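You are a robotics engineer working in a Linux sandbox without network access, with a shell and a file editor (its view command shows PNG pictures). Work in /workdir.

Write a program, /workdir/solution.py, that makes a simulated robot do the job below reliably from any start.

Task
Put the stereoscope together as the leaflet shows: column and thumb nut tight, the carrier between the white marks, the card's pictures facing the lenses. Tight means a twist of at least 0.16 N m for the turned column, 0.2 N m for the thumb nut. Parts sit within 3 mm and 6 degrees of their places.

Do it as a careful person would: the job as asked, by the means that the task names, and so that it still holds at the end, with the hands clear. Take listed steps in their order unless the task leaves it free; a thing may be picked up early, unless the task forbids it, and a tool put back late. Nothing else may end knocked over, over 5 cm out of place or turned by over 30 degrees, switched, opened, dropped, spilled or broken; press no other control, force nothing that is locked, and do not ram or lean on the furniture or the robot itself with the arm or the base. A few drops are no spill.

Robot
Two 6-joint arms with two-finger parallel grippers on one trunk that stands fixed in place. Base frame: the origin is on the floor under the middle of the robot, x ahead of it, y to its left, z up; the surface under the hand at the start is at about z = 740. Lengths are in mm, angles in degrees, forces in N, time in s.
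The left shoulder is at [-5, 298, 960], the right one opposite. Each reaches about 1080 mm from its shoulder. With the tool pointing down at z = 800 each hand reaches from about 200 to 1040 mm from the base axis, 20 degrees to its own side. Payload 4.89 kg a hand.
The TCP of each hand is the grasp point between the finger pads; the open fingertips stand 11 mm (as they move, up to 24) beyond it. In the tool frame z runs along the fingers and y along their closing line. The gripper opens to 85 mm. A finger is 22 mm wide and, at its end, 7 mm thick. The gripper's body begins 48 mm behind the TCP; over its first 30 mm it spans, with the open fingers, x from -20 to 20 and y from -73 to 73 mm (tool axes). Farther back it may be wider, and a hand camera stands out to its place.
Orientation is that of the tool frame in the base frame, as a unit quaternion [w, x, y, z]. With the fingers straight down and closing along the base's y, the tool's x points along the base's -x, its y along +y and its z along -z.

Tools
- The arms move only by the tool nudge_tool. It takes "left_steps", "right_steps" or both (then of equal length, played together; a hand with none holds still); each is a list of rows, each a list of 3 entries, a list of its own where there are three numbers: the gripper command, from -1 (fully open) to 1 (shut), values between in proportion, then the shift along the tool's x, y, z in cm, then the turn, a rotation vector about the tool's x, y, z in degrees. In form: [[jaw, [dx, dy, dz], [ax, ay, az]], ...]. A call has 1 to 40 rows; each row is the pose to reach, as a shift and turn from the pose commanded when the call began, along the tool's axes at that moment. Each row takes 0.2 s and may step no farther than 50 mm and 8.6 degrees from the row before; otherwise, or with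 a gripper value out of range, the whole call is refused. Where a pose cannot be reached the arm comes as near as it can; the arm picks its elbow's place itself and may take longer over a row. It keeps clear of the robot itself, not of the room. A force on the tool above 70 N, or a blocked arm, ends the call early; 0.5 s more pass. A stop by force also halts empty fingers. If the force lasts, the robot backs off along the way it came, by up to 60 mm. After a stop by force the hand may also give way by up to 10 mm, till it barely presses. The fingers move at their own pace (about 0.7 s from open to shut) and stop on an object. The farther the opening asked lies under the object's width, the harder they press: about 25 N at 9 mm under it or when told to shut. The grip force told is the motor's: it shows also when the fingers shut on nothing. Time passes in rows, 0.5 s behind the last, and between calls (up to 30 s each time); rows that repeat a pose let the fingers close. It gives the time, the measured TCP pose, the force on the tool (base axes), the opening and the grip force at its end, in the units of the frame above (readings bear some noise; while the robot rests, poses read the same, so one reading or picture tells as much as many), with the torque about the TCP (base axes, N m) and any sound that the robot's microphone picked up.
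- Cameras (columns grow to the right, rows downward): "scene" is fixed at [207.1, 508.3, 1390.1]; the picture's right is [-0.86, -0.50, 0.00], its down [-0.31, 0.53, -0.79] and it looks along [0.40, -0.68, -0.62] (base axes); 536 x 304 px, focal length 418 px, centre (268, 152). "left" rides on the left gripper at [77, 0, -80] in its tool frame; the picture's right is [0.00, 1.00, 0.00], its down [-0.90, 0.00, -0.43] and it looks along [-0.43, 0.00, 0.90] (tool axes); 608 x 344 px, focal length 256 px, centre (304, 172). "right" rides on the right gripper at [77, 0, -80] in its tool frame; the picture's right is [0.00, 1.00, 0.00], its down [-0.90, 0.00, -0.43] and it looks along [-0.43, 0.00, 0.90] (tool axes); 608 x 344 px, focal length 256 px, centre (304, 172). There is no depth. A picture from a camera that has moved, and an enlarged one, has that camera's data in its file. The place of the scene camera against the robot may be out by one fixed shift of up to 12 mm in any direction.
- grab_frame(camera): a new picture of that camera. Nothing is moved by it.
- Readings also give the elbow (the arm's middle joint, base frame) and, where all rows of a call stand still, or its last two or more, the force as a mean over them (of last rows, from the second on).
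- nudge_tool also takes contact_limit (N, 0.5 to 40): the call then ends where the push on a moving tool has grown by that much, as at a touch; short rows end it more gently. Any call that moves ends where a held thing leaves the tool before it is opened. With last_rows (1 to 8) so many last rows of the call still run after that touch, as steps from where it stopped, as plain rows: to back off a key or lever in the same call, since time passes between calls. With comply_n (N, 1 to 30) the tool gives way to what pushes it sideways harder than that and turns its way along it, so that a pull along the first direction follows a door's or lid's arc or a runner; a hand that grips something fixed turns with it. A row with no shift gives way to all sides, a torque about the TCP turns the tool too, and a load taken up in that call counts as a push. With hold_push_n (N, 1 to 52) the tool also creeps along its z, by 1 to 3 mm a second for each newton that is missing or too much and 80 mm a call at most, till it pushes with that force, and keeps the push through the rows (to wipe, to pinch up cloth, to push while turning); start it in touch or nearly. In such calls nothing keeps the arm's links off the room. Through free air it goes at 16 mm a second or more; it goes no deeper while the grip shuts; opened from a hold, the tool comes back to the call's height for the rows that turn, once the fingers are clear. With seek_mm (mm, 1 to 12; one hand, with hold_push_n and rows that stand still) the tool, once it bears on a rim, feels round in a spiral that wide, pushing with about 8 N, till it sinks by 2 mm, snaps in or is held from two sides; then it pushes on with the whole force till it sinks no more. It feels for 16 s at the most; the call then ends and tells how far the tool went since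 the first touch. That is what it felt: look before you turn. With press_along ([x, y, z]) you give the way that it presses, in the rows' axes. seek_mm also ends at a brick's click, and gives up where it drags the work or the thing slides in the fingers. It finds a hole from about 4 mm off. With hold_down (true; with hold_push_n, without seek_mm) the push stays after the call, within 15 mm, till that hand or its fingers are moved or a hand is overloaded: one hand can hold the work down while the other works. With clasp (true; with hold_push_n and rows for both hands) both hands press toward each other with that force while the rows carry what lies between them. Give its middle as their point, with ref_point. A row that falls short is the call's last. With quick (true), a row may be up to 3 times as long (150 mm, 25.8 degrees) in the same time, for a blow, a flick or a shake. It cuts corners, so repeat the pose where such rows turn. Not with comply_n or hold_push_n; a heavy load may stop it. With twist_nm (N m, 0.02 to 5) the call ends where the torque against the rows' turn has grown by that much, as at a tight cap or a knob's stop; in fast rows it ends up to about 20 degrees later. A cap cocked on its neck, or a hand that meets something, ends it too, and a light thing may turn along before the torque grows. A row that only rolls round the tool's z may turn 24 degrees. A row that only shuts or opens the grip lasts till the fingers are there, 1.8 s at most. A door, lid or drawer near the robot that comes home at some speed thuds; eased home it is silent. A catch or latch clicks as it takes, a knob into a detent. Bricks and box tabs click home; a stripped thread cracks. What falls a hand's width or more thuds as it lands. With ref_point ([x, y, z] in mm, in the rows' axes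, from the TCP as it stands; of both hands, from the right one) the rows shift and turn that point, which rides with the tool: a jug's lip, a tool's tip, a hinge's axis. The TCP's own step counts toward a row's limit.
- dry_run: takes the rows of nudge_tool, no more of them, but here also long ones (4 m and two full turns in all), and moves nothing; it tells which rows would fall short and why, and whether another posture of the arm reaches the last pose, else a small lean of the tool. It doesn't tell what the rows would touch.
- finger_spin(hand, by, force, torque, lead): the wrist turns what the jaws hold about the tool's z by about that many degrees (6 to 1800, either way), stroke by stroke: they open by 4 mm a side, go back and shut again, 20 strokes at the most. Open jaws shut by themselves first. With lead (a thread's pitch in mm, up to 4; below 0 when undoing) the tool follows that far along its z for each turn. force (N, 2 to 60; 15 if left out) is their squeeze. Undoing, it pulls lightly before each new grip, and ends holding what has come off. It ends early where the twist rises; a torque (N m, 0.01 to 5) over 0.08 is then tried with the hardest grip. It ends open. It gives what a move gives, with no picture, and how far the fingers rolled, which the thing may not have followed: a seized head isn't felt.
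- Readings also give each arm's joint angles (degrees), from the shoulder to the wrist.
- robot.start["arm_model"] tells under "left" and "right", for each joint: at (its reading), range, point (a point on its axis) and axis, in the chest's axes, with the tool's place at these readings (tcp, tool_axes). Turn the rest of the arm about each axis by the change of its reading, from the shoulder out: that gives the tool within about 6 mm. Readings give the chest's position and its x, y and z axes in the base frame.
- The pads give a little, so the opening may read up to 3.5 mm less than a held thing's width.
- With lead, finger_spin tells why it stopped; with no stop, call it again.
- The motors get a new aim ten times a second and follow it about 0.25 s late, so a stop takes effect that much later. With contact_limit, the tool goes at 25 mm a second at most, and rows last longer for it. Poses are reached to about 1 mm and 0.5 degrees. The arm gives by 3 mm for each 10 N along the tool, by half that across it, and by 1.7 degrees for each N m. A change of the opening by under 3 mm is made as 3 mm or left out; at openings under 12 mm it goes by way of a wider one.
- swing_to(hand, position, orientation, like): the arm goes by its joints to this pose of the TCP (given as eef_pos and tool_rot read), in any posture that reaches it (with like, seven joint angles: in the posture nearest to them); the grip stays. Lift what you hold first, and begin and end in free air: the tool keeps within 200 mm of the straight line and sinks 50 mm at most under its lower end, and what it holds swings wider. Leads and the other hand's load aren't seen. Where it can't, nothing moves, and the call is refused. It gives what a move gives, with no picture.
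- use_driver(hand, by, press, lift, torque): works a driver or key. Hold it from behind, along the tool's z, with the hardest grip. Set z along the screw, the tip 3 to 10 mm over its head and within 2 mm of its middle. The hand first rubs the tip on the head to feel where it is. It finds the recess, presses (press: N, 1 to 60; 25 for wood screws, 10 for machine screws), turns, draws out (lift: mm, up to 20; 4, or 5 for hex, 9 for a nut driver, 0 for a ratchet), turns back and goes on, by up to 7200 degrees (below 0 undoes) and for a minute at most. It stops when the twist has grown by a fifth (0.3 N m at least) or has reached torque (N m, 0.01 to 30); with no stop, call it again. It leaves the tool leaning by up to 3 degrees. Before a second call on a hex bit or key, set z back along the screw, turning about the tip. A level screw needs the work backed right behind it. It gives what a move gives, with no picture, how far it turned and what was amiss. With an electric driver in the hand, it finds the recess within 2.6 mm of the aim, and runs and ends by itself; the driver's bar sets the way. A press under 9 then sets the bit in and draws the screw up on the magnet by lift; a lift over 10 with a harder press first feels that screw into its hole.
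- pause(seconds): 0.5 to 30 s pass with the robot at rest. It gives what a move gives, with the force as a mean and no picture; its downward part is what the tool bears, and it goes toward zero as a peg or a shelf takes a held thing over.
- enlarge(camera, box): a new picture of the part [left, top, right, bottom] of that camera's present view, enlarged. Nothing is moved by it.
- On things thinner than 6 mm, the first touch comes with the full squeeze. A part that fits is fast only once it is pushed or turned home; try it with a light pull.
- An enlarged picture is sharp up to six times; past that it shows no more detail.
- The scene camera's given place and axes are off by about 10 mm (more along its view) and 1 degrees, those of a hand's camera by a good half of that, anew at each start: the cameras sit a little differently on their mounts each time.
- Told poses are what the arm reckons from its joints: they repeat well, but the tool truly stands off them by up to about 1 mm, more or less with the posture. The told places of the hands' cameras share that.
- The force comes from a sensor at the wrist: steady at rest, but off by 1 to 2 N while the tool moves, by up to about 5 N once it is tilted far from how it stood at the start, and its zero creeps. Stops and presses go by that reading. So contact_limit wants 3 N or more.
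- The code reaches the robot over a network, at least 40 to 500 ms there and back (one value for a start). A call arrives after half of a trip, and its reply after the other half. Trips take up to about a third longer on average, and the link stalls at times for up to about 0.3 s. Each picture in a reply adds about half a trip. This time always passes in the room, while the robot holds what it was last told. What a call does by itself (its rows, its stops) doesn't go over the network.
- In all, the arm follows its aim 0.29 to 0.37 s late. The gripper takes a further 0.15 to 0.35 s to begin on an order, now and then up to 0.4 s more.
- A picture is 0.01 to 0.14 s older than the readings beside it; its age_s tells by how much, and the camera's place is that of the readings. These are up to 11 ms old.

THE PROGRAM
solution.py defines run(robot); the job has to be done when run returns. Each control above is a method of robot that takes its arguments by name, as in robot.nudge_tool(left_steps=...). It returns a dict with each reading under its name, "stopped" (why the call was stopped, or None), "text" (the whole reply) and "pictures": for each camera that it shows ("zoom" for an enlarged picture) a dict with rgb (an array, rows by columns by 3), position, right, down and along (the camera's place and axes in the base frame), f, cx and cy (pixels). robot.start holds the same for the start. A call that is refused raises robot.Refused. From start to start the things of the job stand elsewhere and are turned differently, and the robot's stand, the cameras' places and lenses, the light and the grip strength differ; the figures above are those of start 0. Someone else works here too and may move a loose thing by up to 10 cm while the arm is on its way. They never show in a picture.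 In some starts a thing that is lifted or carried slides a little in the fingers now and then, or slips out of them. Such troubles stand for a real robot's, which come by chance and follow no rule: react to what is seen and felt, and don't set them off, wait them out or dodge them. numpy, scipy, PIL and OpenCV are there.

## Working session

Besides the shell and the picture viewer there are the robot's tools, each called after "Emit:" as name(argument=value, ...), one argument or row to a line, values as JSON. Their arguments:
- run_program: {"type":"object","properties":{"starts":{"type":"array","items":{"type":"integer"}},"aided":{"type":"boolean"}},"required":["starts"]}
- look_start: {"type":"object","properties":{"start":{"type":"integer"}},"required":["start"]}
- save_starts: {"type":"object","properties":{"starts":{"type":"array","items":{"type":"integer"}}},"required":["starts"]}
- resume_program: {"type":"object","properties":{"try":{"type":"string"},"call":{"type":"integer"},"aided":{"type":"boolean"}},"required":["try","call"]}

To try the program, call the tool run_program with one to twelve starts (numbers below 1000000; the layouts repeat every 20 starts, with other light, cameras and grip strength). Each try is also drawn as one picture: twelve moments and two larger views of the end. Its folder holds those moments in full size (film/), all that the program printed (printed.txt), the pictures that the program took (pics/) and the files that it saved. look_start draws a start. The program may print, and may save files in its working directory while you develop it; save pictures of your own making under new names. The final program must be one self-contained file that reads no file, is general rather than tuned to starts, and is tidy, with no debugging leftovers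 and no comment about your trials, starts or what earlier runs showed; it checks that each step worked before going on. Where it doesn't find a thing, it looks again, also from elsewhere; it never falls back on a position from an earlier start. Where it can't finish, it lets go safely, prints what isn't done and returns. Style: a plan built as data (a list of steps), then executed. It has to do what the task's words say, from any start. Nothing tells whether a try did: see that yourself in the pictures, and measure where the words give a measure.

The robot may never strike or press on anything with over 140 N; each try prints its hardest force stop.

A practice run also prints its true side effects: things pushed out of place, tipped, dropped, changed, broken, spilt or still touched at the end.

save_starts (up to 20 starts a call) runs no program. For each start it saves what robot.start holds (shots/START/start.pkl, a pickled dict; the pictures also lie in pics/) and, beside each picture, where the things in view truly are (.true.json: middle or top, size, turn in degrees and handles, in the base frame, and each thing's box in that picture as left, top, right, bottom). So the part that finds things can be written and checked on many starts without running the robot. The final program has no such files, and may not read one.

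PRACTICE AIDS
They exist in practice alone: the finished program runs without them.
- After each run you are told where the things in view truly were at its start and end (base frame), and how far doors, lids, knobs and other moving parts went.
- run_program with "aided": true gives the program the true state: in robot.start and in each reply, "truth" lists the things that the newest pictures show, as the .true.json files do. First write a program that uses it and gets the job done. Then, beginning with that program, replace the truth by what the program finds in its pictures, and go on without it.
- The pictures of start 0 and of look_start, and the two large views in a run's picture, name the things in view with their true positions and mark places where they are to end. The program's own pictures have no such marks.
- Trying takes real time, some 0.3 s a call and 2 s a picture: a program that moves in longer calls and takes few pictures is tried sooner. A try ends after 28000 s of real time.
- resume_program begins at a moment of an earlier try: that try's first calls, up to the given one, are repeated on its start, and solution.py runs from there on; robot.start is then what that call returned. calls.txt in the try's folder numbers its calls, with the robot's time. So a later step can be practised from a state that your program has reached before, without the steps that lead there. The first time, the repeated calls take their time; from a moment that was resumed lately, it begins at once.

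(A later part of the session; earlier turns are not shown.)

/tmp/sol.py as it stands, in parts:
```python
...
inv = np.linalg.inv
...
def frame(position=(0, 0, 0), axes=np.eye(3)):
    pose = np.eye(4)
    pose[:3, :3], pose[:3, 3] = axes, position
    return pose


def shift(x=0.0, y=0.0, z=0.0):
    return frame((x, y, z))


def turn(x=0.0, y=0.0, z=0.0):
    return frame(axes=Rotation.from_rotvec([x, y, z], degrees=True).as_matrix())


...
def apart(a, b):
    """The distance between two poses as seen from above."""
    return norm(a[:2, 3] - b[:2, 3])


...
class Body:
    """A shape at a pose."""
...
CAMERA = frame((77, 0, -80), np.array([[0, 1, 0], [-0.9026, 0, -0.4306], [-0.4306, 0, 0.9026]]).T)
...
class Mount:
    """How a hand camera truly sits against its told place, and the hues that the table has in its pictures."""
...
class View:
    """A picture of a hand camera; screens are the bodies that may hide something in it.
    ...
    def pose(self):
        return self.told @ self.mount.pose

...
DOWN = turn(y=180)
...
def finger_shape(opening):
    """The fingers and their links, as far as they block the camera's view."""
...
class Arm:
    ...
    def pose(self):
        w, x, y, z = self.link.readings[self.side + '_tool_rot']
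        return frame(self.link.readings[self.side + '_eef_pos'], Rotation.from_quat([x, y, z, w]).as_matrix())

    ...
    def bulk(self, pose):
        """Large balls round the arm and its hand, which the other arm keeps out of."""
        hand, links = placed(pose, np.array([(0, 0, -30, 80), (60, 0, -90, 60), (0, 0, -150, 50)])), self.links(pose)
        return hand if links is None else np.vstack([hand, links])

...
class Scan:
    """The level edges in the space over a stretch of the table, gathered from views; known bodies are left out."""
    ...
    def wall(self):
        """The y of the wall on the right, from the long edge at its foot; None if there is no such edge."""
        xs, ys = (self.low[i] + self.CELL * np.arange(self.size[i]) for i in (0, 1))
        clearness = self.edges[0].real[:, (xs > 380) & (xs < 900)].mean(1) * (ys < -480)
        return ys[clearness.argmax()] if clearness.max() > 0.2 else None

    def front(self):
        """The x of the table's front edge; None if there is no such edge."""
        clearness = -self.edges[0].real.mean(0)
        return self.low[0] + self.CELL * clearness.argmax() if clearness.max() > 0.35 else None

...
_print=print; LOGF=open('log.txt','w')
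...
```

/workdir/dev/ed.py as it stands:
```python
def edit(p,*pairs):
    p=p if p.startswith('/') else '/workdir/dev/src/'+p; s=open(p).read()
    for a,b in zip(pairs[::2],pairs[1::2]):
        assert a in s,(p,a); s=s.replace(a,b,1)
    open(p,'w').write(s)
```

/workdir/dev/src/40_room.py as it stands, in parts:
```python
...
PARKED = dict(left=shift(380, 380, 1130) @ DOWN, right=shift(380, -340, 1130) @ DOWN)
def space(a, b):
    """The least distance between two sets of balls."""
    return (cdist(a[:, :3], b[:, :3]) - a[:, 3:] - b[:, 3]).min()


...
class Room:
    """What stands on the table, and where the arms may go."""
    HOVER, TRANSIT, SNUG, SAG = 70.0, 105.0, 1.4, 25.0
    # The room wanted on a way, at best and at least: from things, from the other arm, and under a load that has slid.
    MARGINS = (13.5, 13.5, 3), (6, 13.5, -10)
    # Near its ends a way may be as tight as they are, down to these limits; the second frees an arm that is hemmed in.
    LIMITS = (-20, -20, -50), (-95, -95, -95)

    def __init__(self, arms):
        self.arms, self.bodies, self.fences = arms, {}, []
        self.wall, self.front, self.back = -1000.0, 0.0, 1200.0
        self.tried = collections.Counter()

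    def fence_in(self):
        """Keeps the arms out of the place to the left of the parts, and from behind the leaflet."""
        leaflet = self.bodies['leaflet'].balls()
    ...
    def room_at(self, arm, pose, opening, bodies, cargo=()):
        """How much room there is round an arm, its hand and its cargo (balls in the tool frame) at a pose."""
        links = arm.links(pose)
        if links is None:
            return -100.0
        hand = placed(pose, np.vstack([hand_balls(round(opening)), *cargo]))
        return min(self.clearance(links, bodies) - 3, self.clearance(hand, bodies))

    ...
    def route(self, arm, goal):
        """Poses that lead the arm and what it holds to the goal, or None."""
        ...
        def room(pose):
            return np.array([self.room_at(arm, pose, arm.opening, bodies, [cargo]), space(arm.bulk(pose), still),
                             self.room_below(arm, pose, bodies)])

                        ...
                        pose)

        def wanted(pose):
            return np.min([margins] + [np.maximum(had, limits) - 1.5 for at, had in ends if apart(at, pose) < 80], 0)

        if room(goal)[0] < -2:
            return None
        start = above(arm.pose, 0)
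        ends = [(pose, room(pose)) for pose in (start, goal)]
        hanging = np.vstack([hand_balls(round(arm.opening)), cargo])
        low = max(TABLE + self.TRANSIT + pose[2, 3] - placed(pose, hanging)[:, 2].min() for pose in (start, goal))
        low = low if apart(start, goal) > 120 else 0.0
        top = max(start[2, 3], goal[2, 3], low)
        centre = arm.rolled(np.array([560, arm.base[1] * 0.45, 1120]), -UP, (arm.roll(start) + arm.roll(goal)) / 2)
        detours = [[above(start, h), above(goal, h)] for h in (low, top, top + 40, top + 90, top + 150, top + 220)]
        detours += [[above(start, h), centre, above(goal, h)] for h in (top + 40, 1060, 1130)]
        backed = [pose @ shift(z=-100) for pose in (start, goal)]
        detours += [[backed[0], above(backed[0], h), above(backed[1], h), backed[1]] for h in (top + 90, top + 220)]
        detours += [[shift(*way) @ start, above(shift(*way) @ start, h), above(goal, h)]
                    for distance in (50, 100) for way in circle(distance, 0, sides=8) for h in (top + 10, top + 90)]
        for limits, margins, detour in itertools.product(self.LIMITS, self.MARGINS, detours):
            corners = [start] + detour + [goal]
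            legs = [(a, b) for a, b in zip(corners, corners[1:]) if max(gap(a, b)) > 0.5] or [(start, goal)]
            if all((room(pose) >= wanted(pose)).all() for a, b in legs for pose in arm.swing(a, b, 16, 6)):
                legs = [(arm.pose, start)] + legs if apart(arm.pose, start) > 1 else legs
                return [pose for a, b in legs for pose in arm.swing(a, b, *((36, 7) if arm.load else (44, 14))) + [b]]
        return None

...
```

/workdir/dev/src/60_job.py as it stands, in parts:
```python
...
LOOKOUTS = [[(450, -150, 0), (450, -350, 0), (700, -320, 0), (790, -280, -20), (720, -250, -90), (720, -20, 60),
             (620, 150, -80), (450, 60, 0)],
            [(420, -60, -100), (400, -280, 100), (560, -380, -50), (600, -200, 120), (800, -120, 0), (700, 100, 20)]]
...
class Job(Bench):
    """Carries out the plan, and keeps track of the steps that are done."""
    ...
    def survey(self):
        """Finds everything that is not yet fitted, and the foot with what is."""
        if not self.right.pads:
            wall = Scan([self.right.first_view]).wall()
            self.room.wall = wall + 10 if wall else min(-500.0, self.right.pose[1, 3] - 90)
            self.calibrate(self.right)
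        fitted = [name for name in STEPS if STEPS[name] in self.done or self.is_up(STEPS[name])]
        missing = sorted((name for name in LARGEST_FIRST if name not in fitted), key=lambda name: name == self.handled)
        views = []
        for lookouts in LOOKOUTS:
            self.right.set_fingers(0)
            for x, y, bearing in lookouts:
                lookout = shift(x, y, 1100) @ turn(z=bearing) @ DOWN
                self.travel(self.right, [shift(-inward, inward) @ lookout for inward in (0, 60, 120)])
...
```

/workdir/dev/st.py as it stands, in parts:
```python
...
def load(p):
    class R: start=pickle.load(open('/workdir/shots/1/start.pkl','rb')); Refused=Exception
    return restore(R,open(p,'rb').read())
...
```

```bash
cd /workdir; cat > /tmp/ed5.py <<'EOF'
exec(open('/workdir/dev/ed.py').read())
edit('40_room.py',
'''    # Near its ends a way may be as tight as they are, down to these limits; the second frees an arm that is hemmed in.
    LIMITS = (-20, -20, -50), (-95, -95, -95)
''',
'''    # Near its ends a way may be as tight as they are, down to a limit, which is waived for an arm that is hemmed in.
    TIGHTEST, HEMMED_IN = (-20, -20, -50), (-95, -95, -95)
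''',
'''            return np.min([margins] + [np.maximum(had, limits) - 1.5 for at, had in ends if apart(at, pose) < 80], 0)''',
'''            ends = (start, leaving), (goal, arriving)
            return np.min([margins] + [least - 1.5 for end, least in ends if apart(end, pose) < 80], 0)''',
'''        ends = [(pose, room(pose)) for pose in (start, goal)]
''','''        leavings = np.maximum(room(start), (self.TIGHTEST, self.HEMMED_IN))
        arriving = np.maximum(room(goal), self.TIGHTEST)
''',
'''for limits, margins, detour in itertools.product(self.LIMITS, self.MARGINS, detours):''',
'''for leaving, margins, detour in itertools.product(np.unique(leavings, axis=0)[::-1], self.MARGINS, detours):''')
EOF
python3 /tmp/ed5.py; awk 'length>120' dev/src/*; cat > /tmp/w208.py <<'EOF'
exec(open('/workdir/dev/st.py').read())
import json
names=sorted(os.listdir('/workdir/shots'),key=int)[int(sys.argv[1])::2]
for s in names:
    class R: start=pickle.load(open(f'/workdir/shots/{s}/start.pkl','rb')); Refused=Exception
    j=Job(R); sc=Scan([j.right.first_view]); w=sc.wall()
    xs, ys = (sc.low[i] + sc.CELL * np.arange(sc.size[i]) for i in (0, 1))
    cl = sc.edges[0].real[:, (xs > 380) & (xs < 900)].mean(1) * (ys < -480)
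    j.room.wall=w+10 if w else min(-500.0, j.right.pose[1, 3] - 90)
    rl=j.room.route(j.left,PARKED['left']); sp=space(j.left.bulk(j.left.pose),j.right.bulk(j.right.pose)); lp=j.left.pose[:3,3]
    j.link.readings.update(left_eef_pos=[380,380,1130],left_tool_rot=[0,0,1,0])
    g=shift(450,-170,1100)@DOWN; r=j.room.route(j.right,g)
    rooms=[round(j.room.room_at(j.right,p,85,[])) for p in [j.right.pose]+(r or [])]
    _print(s,int(s)%20,'wall',w,round(float(cl.max()),2),'R',j.right.pose[:3,3].round(),'L',lp.round(),'sp',round(sp),'left',rl and len(rl),'right',rooms,'table',j.right.mount.table.round(2))
EOF
(python3 /tmp/w208.py 0 > /tmp/w0.txt & python3 /tmp/w208.py 1 > /tmp/w1.txt; wait); cat /tmp/w0.txt /tmp/w1.txt | sort -k2,2n -k1,1n | sed 's/  */ /g'
```

```text
0 0 wall -587.0 0.44 R [ 511. -373. 1088.] L [ 560. -2. 1089.] sp 215 left 11 right [28, 58, 89, 84, 79, 76, 76] table [0.01 0.14 4.55]
300 0 wall -584.0 0.38 R [ 395. -398. 1031.] L [ 558. 47. 1020.] sp 314 left 10 right [20, 41, 65, 85, 75, 71, 73, 73] table [-0.03 0.06 4.8 ]
320 0 wall -581.0 0.62 R [ 518. -445. 992.] L [641. 85. 999.] sp 384 left 11 right [-29, -1, 27, 56, 83, 77, 72, 70, 70] table [-0.02 0.11 4.76]
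340 0 wall -572.0 0.68 R [ 443. -400. 1075.] L [ 554. 83. 1039.] sp 338 left 10 right [0, 25, 51, 74, 65, 61, 61, 61] table [-0.06 -0.04 4.62]
1 1 wall -584.0 0.37 R [ 428. -362. 1064.] L [ 642. 77. 1015.] sp 326 left 11 right [38, 63, 86, 77, 72, 73, 73] table [0.02 0.08 4.77]
301 1 wall -584.0 0.38 R [ 404. -388. 1077.] L [ 645. 51. 1010.] sp 336 left 11 right [24, 46, 69, 84, 75, 71, 73, 73] table [0.03 0.11 4.54]
321 1 wall -581.0 0.39 R [ 431. -359. 1076.] L [ 560. -14. 1045.] sp 210 left 12 right [37, 62, 82, 73, 69, 70, 70] table [0.01 0.11 4.53]
341 1 wall -575.0 0.49 R [ 480. -402. 1048.] L [ 560. 10. 1064.] sp 260 left 11 right [-2, 25, 52, 77, 70, 65, 64, 64] table [-0.02 0.06 4.62]
2 2 wall -593.0 0.38 R [ 457. -325. 1044.] L [ 560. 26. 1040.] sp 206 left 11 right [71, 95, 88, 83, 82, 82] table [-0.06 0.04 4.71]
302 2 wall -569.0 0.49 R [ 569. -406. 1054.] L [ 642. 78. 1002.] sp 332 left 11 right [-17, 9, 35, 61, 70, 66, 62, 58, 58] table [-0.05 0.09 4.52]
322 2 wall -572.0 0.38 R [ 444. -342. 1064.] L [ 593. 96. 1046.] sp 303 left 10 right [38, 68, 67, 61, 61, 61] table [-0.05 0.01 4.87]
342 2 wall -575.0 0.65 R [ 434. -411. 1058.] L [643. 70. 993.] sp 363 left 11 right [-3, 23, 49, 78, 68, 64, 64, 64] table [0.01 0.08 4.58]
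3 3 wall -578.0 0.4 R [ 413. -379. 1036.] L [646. 27. 995.] sp 302 left 12 right [22, 44, 67, 77, 69, 66, 67, 67] table [-0.02 0.06 4.94]
303 3 wall -575.0 0.38 R [ 411. -382. 1066.] L [ 646. 25. 1003.] sp 302 left 12 right [18, 44, 73, 68, 63, 64, 64] table [0. 0.08 4.52]
323 3 wall -578.0 0.38 R [ 410. -382. 1035.] L [ 591. 112. 1011.] sp 367 left 10 right [21, 43, 66, 77, 69, 66, 67, 67] table [-0.02 0.09 4.78]
343 3 wall -578.0 0.36 R [ 436. -352. 1045.] L [ 552. 100. 1055.] sp 307 left 9 right [38, 63, 78, 70, 67, 67, 67] table [-0.02 0.02 4.88]
4 4 wall -626.0 0.43 R [ 493. -405. 1086.] L [ 560. 27. 1038.] sp 280 left 11 right [46, 73, 102, 128, 121, 117, 115, 115] table [0.01 0.09 4.82]
304 4 wall -620.0 0.24 R [ 413. -379. 988.] L [ 605. 71. 1028.] sp 331 left 10 right [65, 86, 109, 119, 111, 108, 109, 109] table [-0.05 0.06 4.83]
324 4 wall -632.0 0.43 R [ 541. -476. 988.] L [ 560. 26. 1077.] sp 350 left 11 right [-3, 26, 54, 82, 110, 134, 129, 124, 121, 121] table [-0.06 0.04 4.93]
344 4 wall -641.0 0.34 R [ 425. -366. 1047.] L [ 560. -11. 1037.] sp 220 left 12 right [93, 118, 143, 134, 129, 130, 130] table [0.03 0.1 4.83]
5 5 wall -674.0 0.63 R [ 420. -597. 1056.] L [473. -39. 996.] sp 261 left 12 right [-19, 10, 36, 62, 88, 114, 142, 157, 157, 157, 157, 157] table [-0.05 0.11 4.74]
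305 5 wall -671.0 0.25 R [ 371. -420. 1028.] L [ 560. -3. 1026.] sp 298 left 11 right [99, 116, 136, 157, 157, 157, 157, 157, 157] table [0.04 0.13 4.46]
325 5 wall -671.0 0.24 R [ 370. -421. 1034.] L [ 644. -14. 1003.] sp 320 left 13 right [99, 116, 136, 157, 157, 157, 157, 157, 157] table [-0.04 0.05 4.6 ]
345 5 wall -674.0 0.43 R [ 443. -517. 1019.] L [ 469. -72. 1082.] sp 255 left 12 right [28, 53, 77, 101, 126, 152, 157, 157, 157, 157, 157] table [0.02 0.11 4.52]
6 6 wall -638.0 0.46 R [ 512. -452. 1030.] L [ 560. -15. 1080.] sp 282 left 11 right [24, 53, 81, 111, 140, 134, 129, 127, 127] table [-0.01 0.08 4.55]
306 6 wall -629.0 0.62 R [ 434. -485. 1072.] L [ 559. 39. 1076.] sp 366 left 10 right [6, 30, 54, 79, 105, 132, 122, 118, 118, 118] table [-0.01 0.12 4.58]
326 6 wall -623.0 0.67 R [ 452. -527. 1067.] L [ 560. -26. 1058.] sp 352 left 12 right [-31, -5, 20, 45, 71, 98, 126, 117, 112, 112, 112] table [-0.01 0.07 4.83]
346 6 wall -632.0 0.35 R [ 430. -447. 1064.] L [ 557. 61. 1076.] sp 364 left 10 right [33, 57, 82, 108, 135, 125, 121, 121, 121] table [-0.01 0.11 4.42]
7 7 wall -584.0 0.39 R [ 410. -382. 1081.] L [ 554. 82. 1046.] sp 328 left 10 right [27, 53, 82, 78, 72, 73, 73] table [-0.01 0.12 4.44]
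307 7 wall -584.0 0.4 R [ 396. -396. 1047.] L [ 556. 70. 1078.] sp 334 left 10 right [20, 42, 66, 85, 75, 71, 73, 73] table [-0.04 0.06 4.81]
327 7 wall -575.0 0.44 R [ 395. -398. 1048.] L [ 560. -1. 1031.] sp 270 left 11 right [11, 32, 56, 76, 66, 62, 64, 64] table [-0.03 0.05 4.71]
347 7 wall -584.0 0.29 R [ 428. -362. 980.] L [ 560. -19. 1068.] sp 219 left 12 right [37, 58, 81, 81, 75, 72, 73, 73] table [0.01 0.1 4.34]
8 8 wall -578.0 0.38 R [ 434. -354. 1053.] L [646. 17. 996.] sp 262 left 12 right [36, 61, 79, 71, 67, 67, 67] table [-0.01 0.05 4.88]
208 8 wall -569.0 0.48 R [ 553. -434. 999.] L [ 595. 54. 1000.] sp 330 left 11 right [-37, -8, 20, 48, 71, 66, 61, 58, 58] table [0.03 0.12 4.64]
308 8 wall -575.0 0.4 R [ 481. -360. 1037.] L [ 559. 45. 1046.] sp 253 left 10 right [27, 54, 77, 70, 66, 64, 64] table [-0.04 0.09 4.6 ]
328 8 wall -584.0 0.63 R [ 451. -452. 1064.] L [ 560. 35. 1065.] sp 339 left 10 right [-22, 4, 30, 58, 86, 79, 74, 73, 73] table [-0.06 0.02 4.82]
348 8 wall -569.0 0.32 R [ 457. -324. 1008.] L [550. 103. 983.] sp 278 left 10 right [47, 69, 66, 61, 58, 58, 58] table [-0.05 0.05 4.45]
9 9 wall -575.0 0.45 R [ 581. -402. 1041.] L [ 561. 14. 1036.] sp 257 left 11 right [-9, 16, 42, 68, 76, 72, 68, 64, 64] table [-0.03 0.06 4.71]
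309 9 wall -569.0 0.31 R [ 467. -310. 985.] L [ 626. 70. 1010.] sp 252 left 11 right [57, 70, 66, 62, 59, 58, 58] table [0.03 0.1 4.67]
329 9 wall -584.0 0.46 R [ 553. -392. 1057.] L [ 550. 110. 1084.] sp 342 left 9 right [8, 37, 65, 86, 81, 77, 73, 73] table [0. 0.08 4.67]
349 9 wall -578.0 0.45 R [ 573. -401. 1036.] L [ 558. 54. 1068.] sp 297 left 10 right [-5, 20, 46, 71, 79, 75, 71, 67, 67] table [-0.01 0.1 4.81]
10 10 wall -581.0 0.33 R [ 404. -389. 986.] L [ 555. 79. 1077.] sp 341 left 9 right [21, 42, 66, 81, 72, 69, 70, 70] table [-0.05 0.03 4.8 ]
310 10 wall -581.0 0.34 R [ 433. -356. 1010.] L [ 560. 3. 1074.] sp 226 left 11 right [39, 64, 82, 74, 70, 70, 70] table [0.02 0.09 4.8 ]
330 10 wall -581.0 0.51 R [ 520. -406. 1043.] L [ 556. 67. 1076.] sp 316 left 10 right [-2, 27, 56, 83, 78, 73, 70, 70] table [0.01 0.07 4.82]
350 10 wall -578.0 0.35 R [ 410. -382. 1057.] L [ 556. 69. 1079.] sp 314 left 10 right [21, 47, 76, 72, 66, 67, 67] table [0.01 0.11 4.55]
11 11 wall -569.0 0.32 R [ 387. -405. 993.] L [ 554. 84. 1002.] sp 357 left 10 right [2, 20, 40, 62, 66, 59, 56, 58, 58] table [-0.03 0.07 4.76]
311 11 wall -581.0 0.65 R [ 390. -403. 1082.] L [ 557. 60. 1073.] sp 332 left 10 right [15, 36, 60, 83, 72, 68, 70, 70] table [-0.09 0.04 4.91]
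331 11 wall -587.0 0.7 R [ 509. -422. 1086.] L [ 600. 30. 1011.] sp 307 left 11 right [-6, 24, 54, 86, 84, 78, 76, 76] table [-0.01 0.11 4.63]
351 11 wall -572.0 0.4 R [ 443. -344. 1083.] L [ 555. 71. 1088.] sp 270 left 10 right [37, 67, 67, 61, 61, 61] table [0.03 0.1 4.83]
12 12 wall -626.0 0.3 R [ 384. -409. 1006.] L [ 557. -70. 1060.] sp 224 left 13 right [58, 75, 95, 118, 124, 116, 113, 115, 115] table [-0.03 0.08 4.68]
312 12 wall -629.0 0.39 R [ 331. -453. 1050.] L [ 558. -61. 1039.] sp 289 left 12 right [54, 65, 79, 97, 118, 127, 117, 115, 118, 118] table [-0.02 0.14 4.45]
332 12 wall -629.0 0.23 R [ 358. -432. 987.] L [ 473. -26. 1010.] sp 262 left 11 right [55, 71, 90, 112, 129, 119, 115, 118, 118] table [0. 0.1 4.62]
352 12 wall -614.0 0.36 R [ 448. -433. 1032.] L [ 560. -22. 1039.] sp 266 left 12 right [21, 45, 69, 95, 115, 108, 103, 103, 103] table [-0.01 0.06 4.54]
13 13 wall -581.0 0.67 R [ 532. -406. 1085.] L [ 558. 48. 1054.] sp 296 left 10 right [-3, 27, 56, 83, 78, 73, 70, 70] table [0.01 0.06 4.71]
313 13 wall -584.0 0.69 R [ 477. -428. 1076.] L [ 644. 54. 1014.] sp 355 left 11 right [-10, 19, 49, 80, 80, 74, 73, 73] table [-0.02 0.07 4.7 ]
333 13 wall -578.0 0.65 R [ 373. -418. 1079.] L [ 560. -9. 1029.] sp 289 left 12 right [7, 27, 51, 78, 70, 65, 67, 67] table [-0.06 0.04 4.87]
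353 13 wall -584.0 0.43 R [ 537. -414. 992.] L [ 554. 79. 1059.] sp 338 left 10 right [-6, 20, 46, 72, 85, 80, 76, 73, 73] table [-0.03 0.09 4.4 ]
14 14 wall -584.0 0.39 R [ 395. -398. 1034.] L [ 643. 72. 1015.] sp 368 left 11 right [20, 41, 65, 85, 76, 72, 73, 73] table [-0.05 0.03 4.85]
314 14 wall -581.0 0.35 R [ 384. -409. 997.] L [ 556. 70. 1069.] sp 353 left 10 right [13, 31, 51, 73, 79, 71, 68, 70, 70] table [-0.02 0.05 4.57]
334 14 wall -584.0 0.42 R [ 465. -411. 1005.] L [ 560. 8. 1028.] sp 270 left 11 right [3, 30, 58, 87, 79, 74, 73, 73] table [-0.02 0.1 4.65]
354 14 wall -575.0 0.6 R [ 575. -412. 1062.] L [643. 68. 987.] sp 330 left 11 right [-16, 11, 37, 64, 76, 72, 68, 64, 64] table [-0.02 0.1 4.44]
15 15 wall -572.0 0.34 R [ 410. -383. 1084.] L [ 559. 39. 1085.] sp 288 left 10 right [15, 41, 69, 66, 60, 61, 61] table [-0.05 0.08 4.42]
315 15 wall -584.0 0.27 R [ 386. -406. 980.] L [ 560. 20. 1047.] sp 305 left 11 right [16, 34, 54, 77, 81, 74, 71, 73, 73] table [-0.04 0.08 4.5 ]
335 15 wall -578.0 0.39 R [ 389. -404. 1023.] L [ 556. 73. 1089.] sp 350 left 10 right [12, 33, 57, 81, 70, 65, 67, 67] table [0.01 0.08 4.76]
355 15 wall -581.0 0.3 R [ 388. -405. 987.] L [ 555. 73. 1048.] sp 351 left 10 right [14, 32, 52, 74, 78, 71, 68, 70, 70] table [0. 0.1 4.38]
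16 16 wall -572.0 0.36 R [ 388. -404. 1033.] L [ 558. 47. 1077.] sp 325 left 10 right [5, 26, 50, 75, 64, 59, 61, 61] table [0.04 0.1 4.58]
316 16 wall -578.0 0.63 R [ 425. -446. 1030.] L [ 560. 23. 1057.] sp 329 left 11 right [-19, 4, 29, 55, 81, 71, 67, 67, 67] table [-0.07 0.04 4.52]
336 16 wall -578.0 0.32 R [ 410. -383. 996.] L [646. 30. 991.] sp 312 left 12 right [21, 42, 66, 77, 69, 66, 67, 67] table [0.07 0.12 4.37]
356 16 wall -575.0 0.29 R [ 395. -398. 984.] L [ 559. 47. 1068.] sp 321 left 10 right [11, 33, 56, 76, 66, 62, 64, 64] table [-0.02 0.07 4.53]
17 17 wall -677.0 0.38 R [ 369. -466. 1072.] L [ 558. -56. 1022.] sp 289 left 12 right [82, 101, 123, 147, 157, 157, 157, 157, 157] table [0.02 0.09 4.79]
317 17 wall -704.0 0.3 R [ 386. -406. 1040.] L [473. -44. 998.] sp 215 left 12 right [137, 157, 157, 157, 157, 157, 157, 157] table [-0.01 0.08 4.7 ]
337 17 wall -680.0 0.38 R [ 438. -446. 1080.] L [554. -85. 987.] sp 227 left 13 right [80, 104, 130, 156, 157, 157, 157, 157, 157] table [-0.02 0.09 4.67]
357 17 wall None 0.19 R [ 361. -429. 981.] L [ 559. -45. 1083.] sp 284 left 12 right [-45] table [0.04 0.14 4.59]
18 18 wall -572.0 0.38 R [ 447. -339. 1085.] L [644. 62. 986.] sp 286 left 11 right [40, 70, 67, 61, 61, 61] table [0.01 0.09 4.92]
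318 18 wall -578.0 0.42 R [ 402. -390. 1045.] L [ 643. 83. 1006.] sp 368 left 11 right [17, 39, 62, 78, 69, 66, 67, 67] table [-0.04 0.01 5.01]
338 18 wall -575.0 0.46 R [ 398. -395. 1078.] L [ 559. 42. 1039.] sp 308 left 10 right [12, 34, 57, 76, 66, 62, 64, 64] table [0.01 0.09 4.52]
358 18 wall -581.0 0.6 R [ 448. -418. 1046.] L [ 560. -6. 1035.] sp 267 left 11 right [-3, 24, 52, 81, 76, 70, 70, 70] table [-0.04 0.09 4.7 ]
19 19 wall -572.0 0.62 R [ 401. -391. 1083.] L [ 646. 39. 1011.] sp 328 left 12 right [11, 32, 56, 72, 63, 59, 61, 61] table [0.01 0.1 4.84]
319 19 wall -575.0 0.57 R [ 379. -413. 1064.] L [ 560. 7. 1002.] sp 297 left 11 right [5, 26, 50, 77, 67, 62, 64, 64] table [0.07 0.11 4.74]
339 19 wall -578.0 0.29 R [ 400. -393. 986.] L [ 560. 16. 1024.] sp 281 left 11 right [16, 38, 61, 79, 70, 66, 67, 67] table [0.04 0.1 4.53]
359 19 wall -578.0 0.6 R [ 379. -413. 1043.] L [ 558. 49. 1088.] sp 338 left 10 right [8, 29, 53, 80, 70, 65, 67, 67] table [-0.02 0.08 4.76]
```

```bash
cd /workdir; cat > /tmp/ed6.py <<'EOF'
exec(open('/workdir/dev/ed.py').read())
edit('60_job.py',
'''            wall = Scan([self.right.first_view]).wall()
            self.room.wall = wall + 10 if wall else min(-500.0, self.right.pose[1, 3] - 90)
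''',
'''            wall, arm = Scan([self.right.first_view]).wall(), self.right.bulk(self.right.pose)
            self.room.wall = wall + 10 if wall else (arm[:, 1] - arm[:, 3]).min() - 10
''')
EOF
python3 /tmp/ed6.py; cat > /tmp/w2.py <<'EOF'
exec(open('/workdir/dev/st.py').read())
names=sorted(os.listdir('/workdir/shots'),key=int)[int(sys.argv[1])::2]
def setp(j,side,p):
    q=Rotation.from_matrix(p[:3,:3]).as_quat(); j.link.readings.update({side+'_eef_pos':p[:3,3].tolist(),side+'_tool_rot':[q[3],*q[:3]]})
for s in names:
    class R: start=pickle.load(open(f'/workdir/shots/{s}/start.pkl','rb')); Refused=Exception
    j=Job(R); arm=j.right.bulk(j.right.pose); j.room.wall=(arm[:, 1] - arm[:, 3]).min() - 10
    setp(j,'left',PARKED['left']); out=[]
    for goals in [[shift(450,-170,1100)@DOWN]]+[[shift(-i,i)@shift(x,y,1100)@turn(z=b)@DOWN for i in (0,60,120)] for l in LOOKOUTS for x,y,b in l]:
        for k,g in enumerate(goals):
            if j.room.route(j.right,g): setp(j,'right',g); out.append(str(k)); break
        else: out.append('X')
    _print(s,round(j.room.wall),''.join(out))
EOF
(python3 /tmp/w2.py 0 > /tmp/w0.txt & python3 /tmp/w2.py 1 > /tmp/w1.txt; wait); cat /tmp/w0.txt /tmp/w1.txt | sort -k2,2n | awk '{printf "%s | ", $0; if (NR%4==0) print ""}'
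cat > /tmp/w3.py <<'EOF'
exec(open('/workdir/dev/st.py').read())
import json
for R in sorted(glob.glob('/workdir/runs/048_start2*')):
    files=sorted(glob.glob(R+'/pics/*_right.png'))[1:9]
    if len(files)<8: continue
    V=[]
    for f in files:
        p=json.load(open(f[:-4]+'.json')); p['rgb']=np.array(Image.open(f).convert('RGB'))
        ax=Rotation.from_matrix(np.c_[p['right'],p['down'],p['along']]).as_matrix()
        tool=frame(p['position'],ax)@inv(CAMERA)
        v=View(p,tool[:3,3],Mount(),[]); v.screens.append(Body(finger_shape(0),v.tool)); V.append(v)
    sc=Scan(V); xs, ys = (sc.low[i] + sc.CELL * np.arange(sc.size[i]) for i in (0, 1))
    cl = sc.edges[0].real[:, (xs > 380) & (xs < 900)].mean(1) * (ys < -480)
    f=Scan(V,(180,-450),(420,100)); 
    _print(R[-3:],sc.wall(),round(float(cl.max()),2),'second',round(float(cl[abs(ys-ys[cl.argmax()])>20].max()),2),'front',f.front(),round(float((-f.edges[0].real.mean(0)).max()),2))
EOF
python3 /tmp/w3.py
```

```text
5 -687 000000000000001 | 326 -641 000000000000001 | 345 -633 000000000000001 | 324 -622 000000000000001 | 
306 -610 000000000000001 | 6 -601 000000000000001 | 320 -597 000000000000001 | 208 -593 000000000000001 | 
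328 -593 000000000000001 | 337 -587 000000000000001 | 346 -586 000000000000001 | 316 -584 000000000000001 | 
17 -582 000000000000001 | 313 -581 000000000000001 | 331 -580 000000000000001 | 352 -580 000000000000001 | 
354 -578 000000000000001 | 353 -577 000000000000001 | 302 -573 000000000000001 | 13 -571 000000000000001 | 
358 -571 000000000000001 | 9 -571 000000000000001 | 330 -570 000000000000001 | 349 -570 000000000000001 | 
334 -568 000000000000001 | 4 -567 000000000000001 | 342 -565 000000000000001 | 341 -564 000000000000001 | 
329 -563 000000000000001 | 312 -562 000000000000001 | 332 -561 000000000000001 | 357 -561 000000000000001 | 
305 -559 000000000000001 | 325 -559 000000000000001 | 340 -559 000000000000001 | 333 -558 000000000000001 | 
319 -557 000000000000001 | 359 -557 000000000000001 | 12 -555 000000000000001 | 314 -555 000000000000001 | 
315 -555 000000000001001 | 11 -554 000000000001001 | 16 -554 000000000001001 | 317 -554 000000000001001 | 
355 -554 000000000001001 | 311 -553 000000000001001 | 335 -553 000000000001001 | 14 -551 000000000001001 | 
300 -551 000000000001001 | 307 -551 000000000001001 | 327 -551 000000000001001 | 356 -551 000000000001001 | 
338 -550 000000000001001 | 339 -549 000000000001001 | 19 -548 000000000001001 | 318 -548 000000000001001 | 
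10 -547 000000000001001 | 301 -547 000000000001001 | 0 -546 000000000001001 | 15 -544 000000000001001 | 
303 -544 000000000001001 | 323 -544 000000000001001 | 336 -544 000000000001001 | 350 -544 000000000001001 | 
7 -544 000000000001001 | 3 -543 000000000001001 | 304 -542 000000000001001 | 308 -535 000000000001001 | 
344 -535 000000000001001 | 347 -534 000000000001001 | 1 -533 000000000001001 | 321 -531 000000000001001 | 
310 -529 000000000001001 | 8 -529 000000000001001 | 343 -527 001000000001001 | 351 -522 001000000001001 | 
322 -521 001000000001001 | 18 -519 001000000001001 | 2 -509 001100000001001 | 348 -509 001100000001001 | 
309 -499 X0X1000000X2001 | 200 -587.0 0.67 second 0.3 front 219.0 0.56
201 -581.0 0.6 second 0.27 front 330.0 0.83
202 -584.0 0.59 second 0.34 front 324.0 0.84
203 -572.0 0.57 second 0.31 front 237.0 0.51
204 -623.0 0.58 second 0.22 front 285.0 0.65
205 -662.0 0.52 second 0.18 front 249.0 0.65
206 -611.0 0.56 second 0.25 front 321.0 0.74
207 -581.0 0.62 second 0.38 front 222.0 0.54
209 -581.0 0.64 second 0.13 front 339.0 0.87
210 -581.0 0.67 second 0.11 front 330.0 0.75
211 -575.0 0.65 second 0.27 front 324.0 0.79
```

```bash
cd /workdir; cat > /tmp/ed7.py <<'EOF'
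exec(open('/workdir/dev/ed.py').read())
edit('60_job.py',"wall + 10 if wall else (arm[:, 1] - arm[:, 3]).min() - 10","wall + 10 if wall else min(-530.0, (arm[:, 1] - arm[:, 3]).min() - 10)")
EOF
python3 /tmp/ed7.py; awk 'length>120' dev/src/*; python3 dev/mk.py final; cp solution.py /tmp/final_v2.py; diff /tmp/final_v1.py solution.py
```

```text
1285a1286,1287
>     # Near its ends a way may be as tight as they are, down to a limit, which is waived for an arm that is hemmed in.
>     TIGHTEST, HEMMED_IN = (-20, -20, -50), (-95, -95, -95)
1350c1352,1353
<             return np.min([margins] + [least for at, least in ends if apart(at, pose) < 80], 0)
---
>             ends = (start, leaving), (goal, arriving)
>             return np.min([margins] + [least - 1.5 for end, least in ends if apart(end, pose) < 80], 0)
1355c1358,1359
<         ends = [(pose, np.maximum(room(pose), (-20, -20, -50)) - 1.5) for pose in (start, goal)]
---
>         leavings = np.maximum(room(start), (self.TIGHTEST, self.HEMMED_IN))
>         arriving = np.maximum(room(goal), self.TIGHTEST)
1367c1371
<         for margins, detour in itertools.product(self.MARGINS, detours):
---
>         for leaving, margins, detour in itertools.product(np.unique(leavings, axis=0)[::-1], self.MARGINS, detours):
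1925,1926c1929,1930
<             wall = Scan([self.right.first_view]).wall()
<             self.room.wall = wall + 10 if wall else min(-500.0, self.right.pose[1, 3] - 90)
---
>             wall, arm = Scan([self.right.first_view]).wall(), self.right.bulk(self.right.pose)
>             self.room.wall = wall + 10 if wall else min(-530.0, (arm[:, 1] - arm[:, 3]).min() - 10)
```

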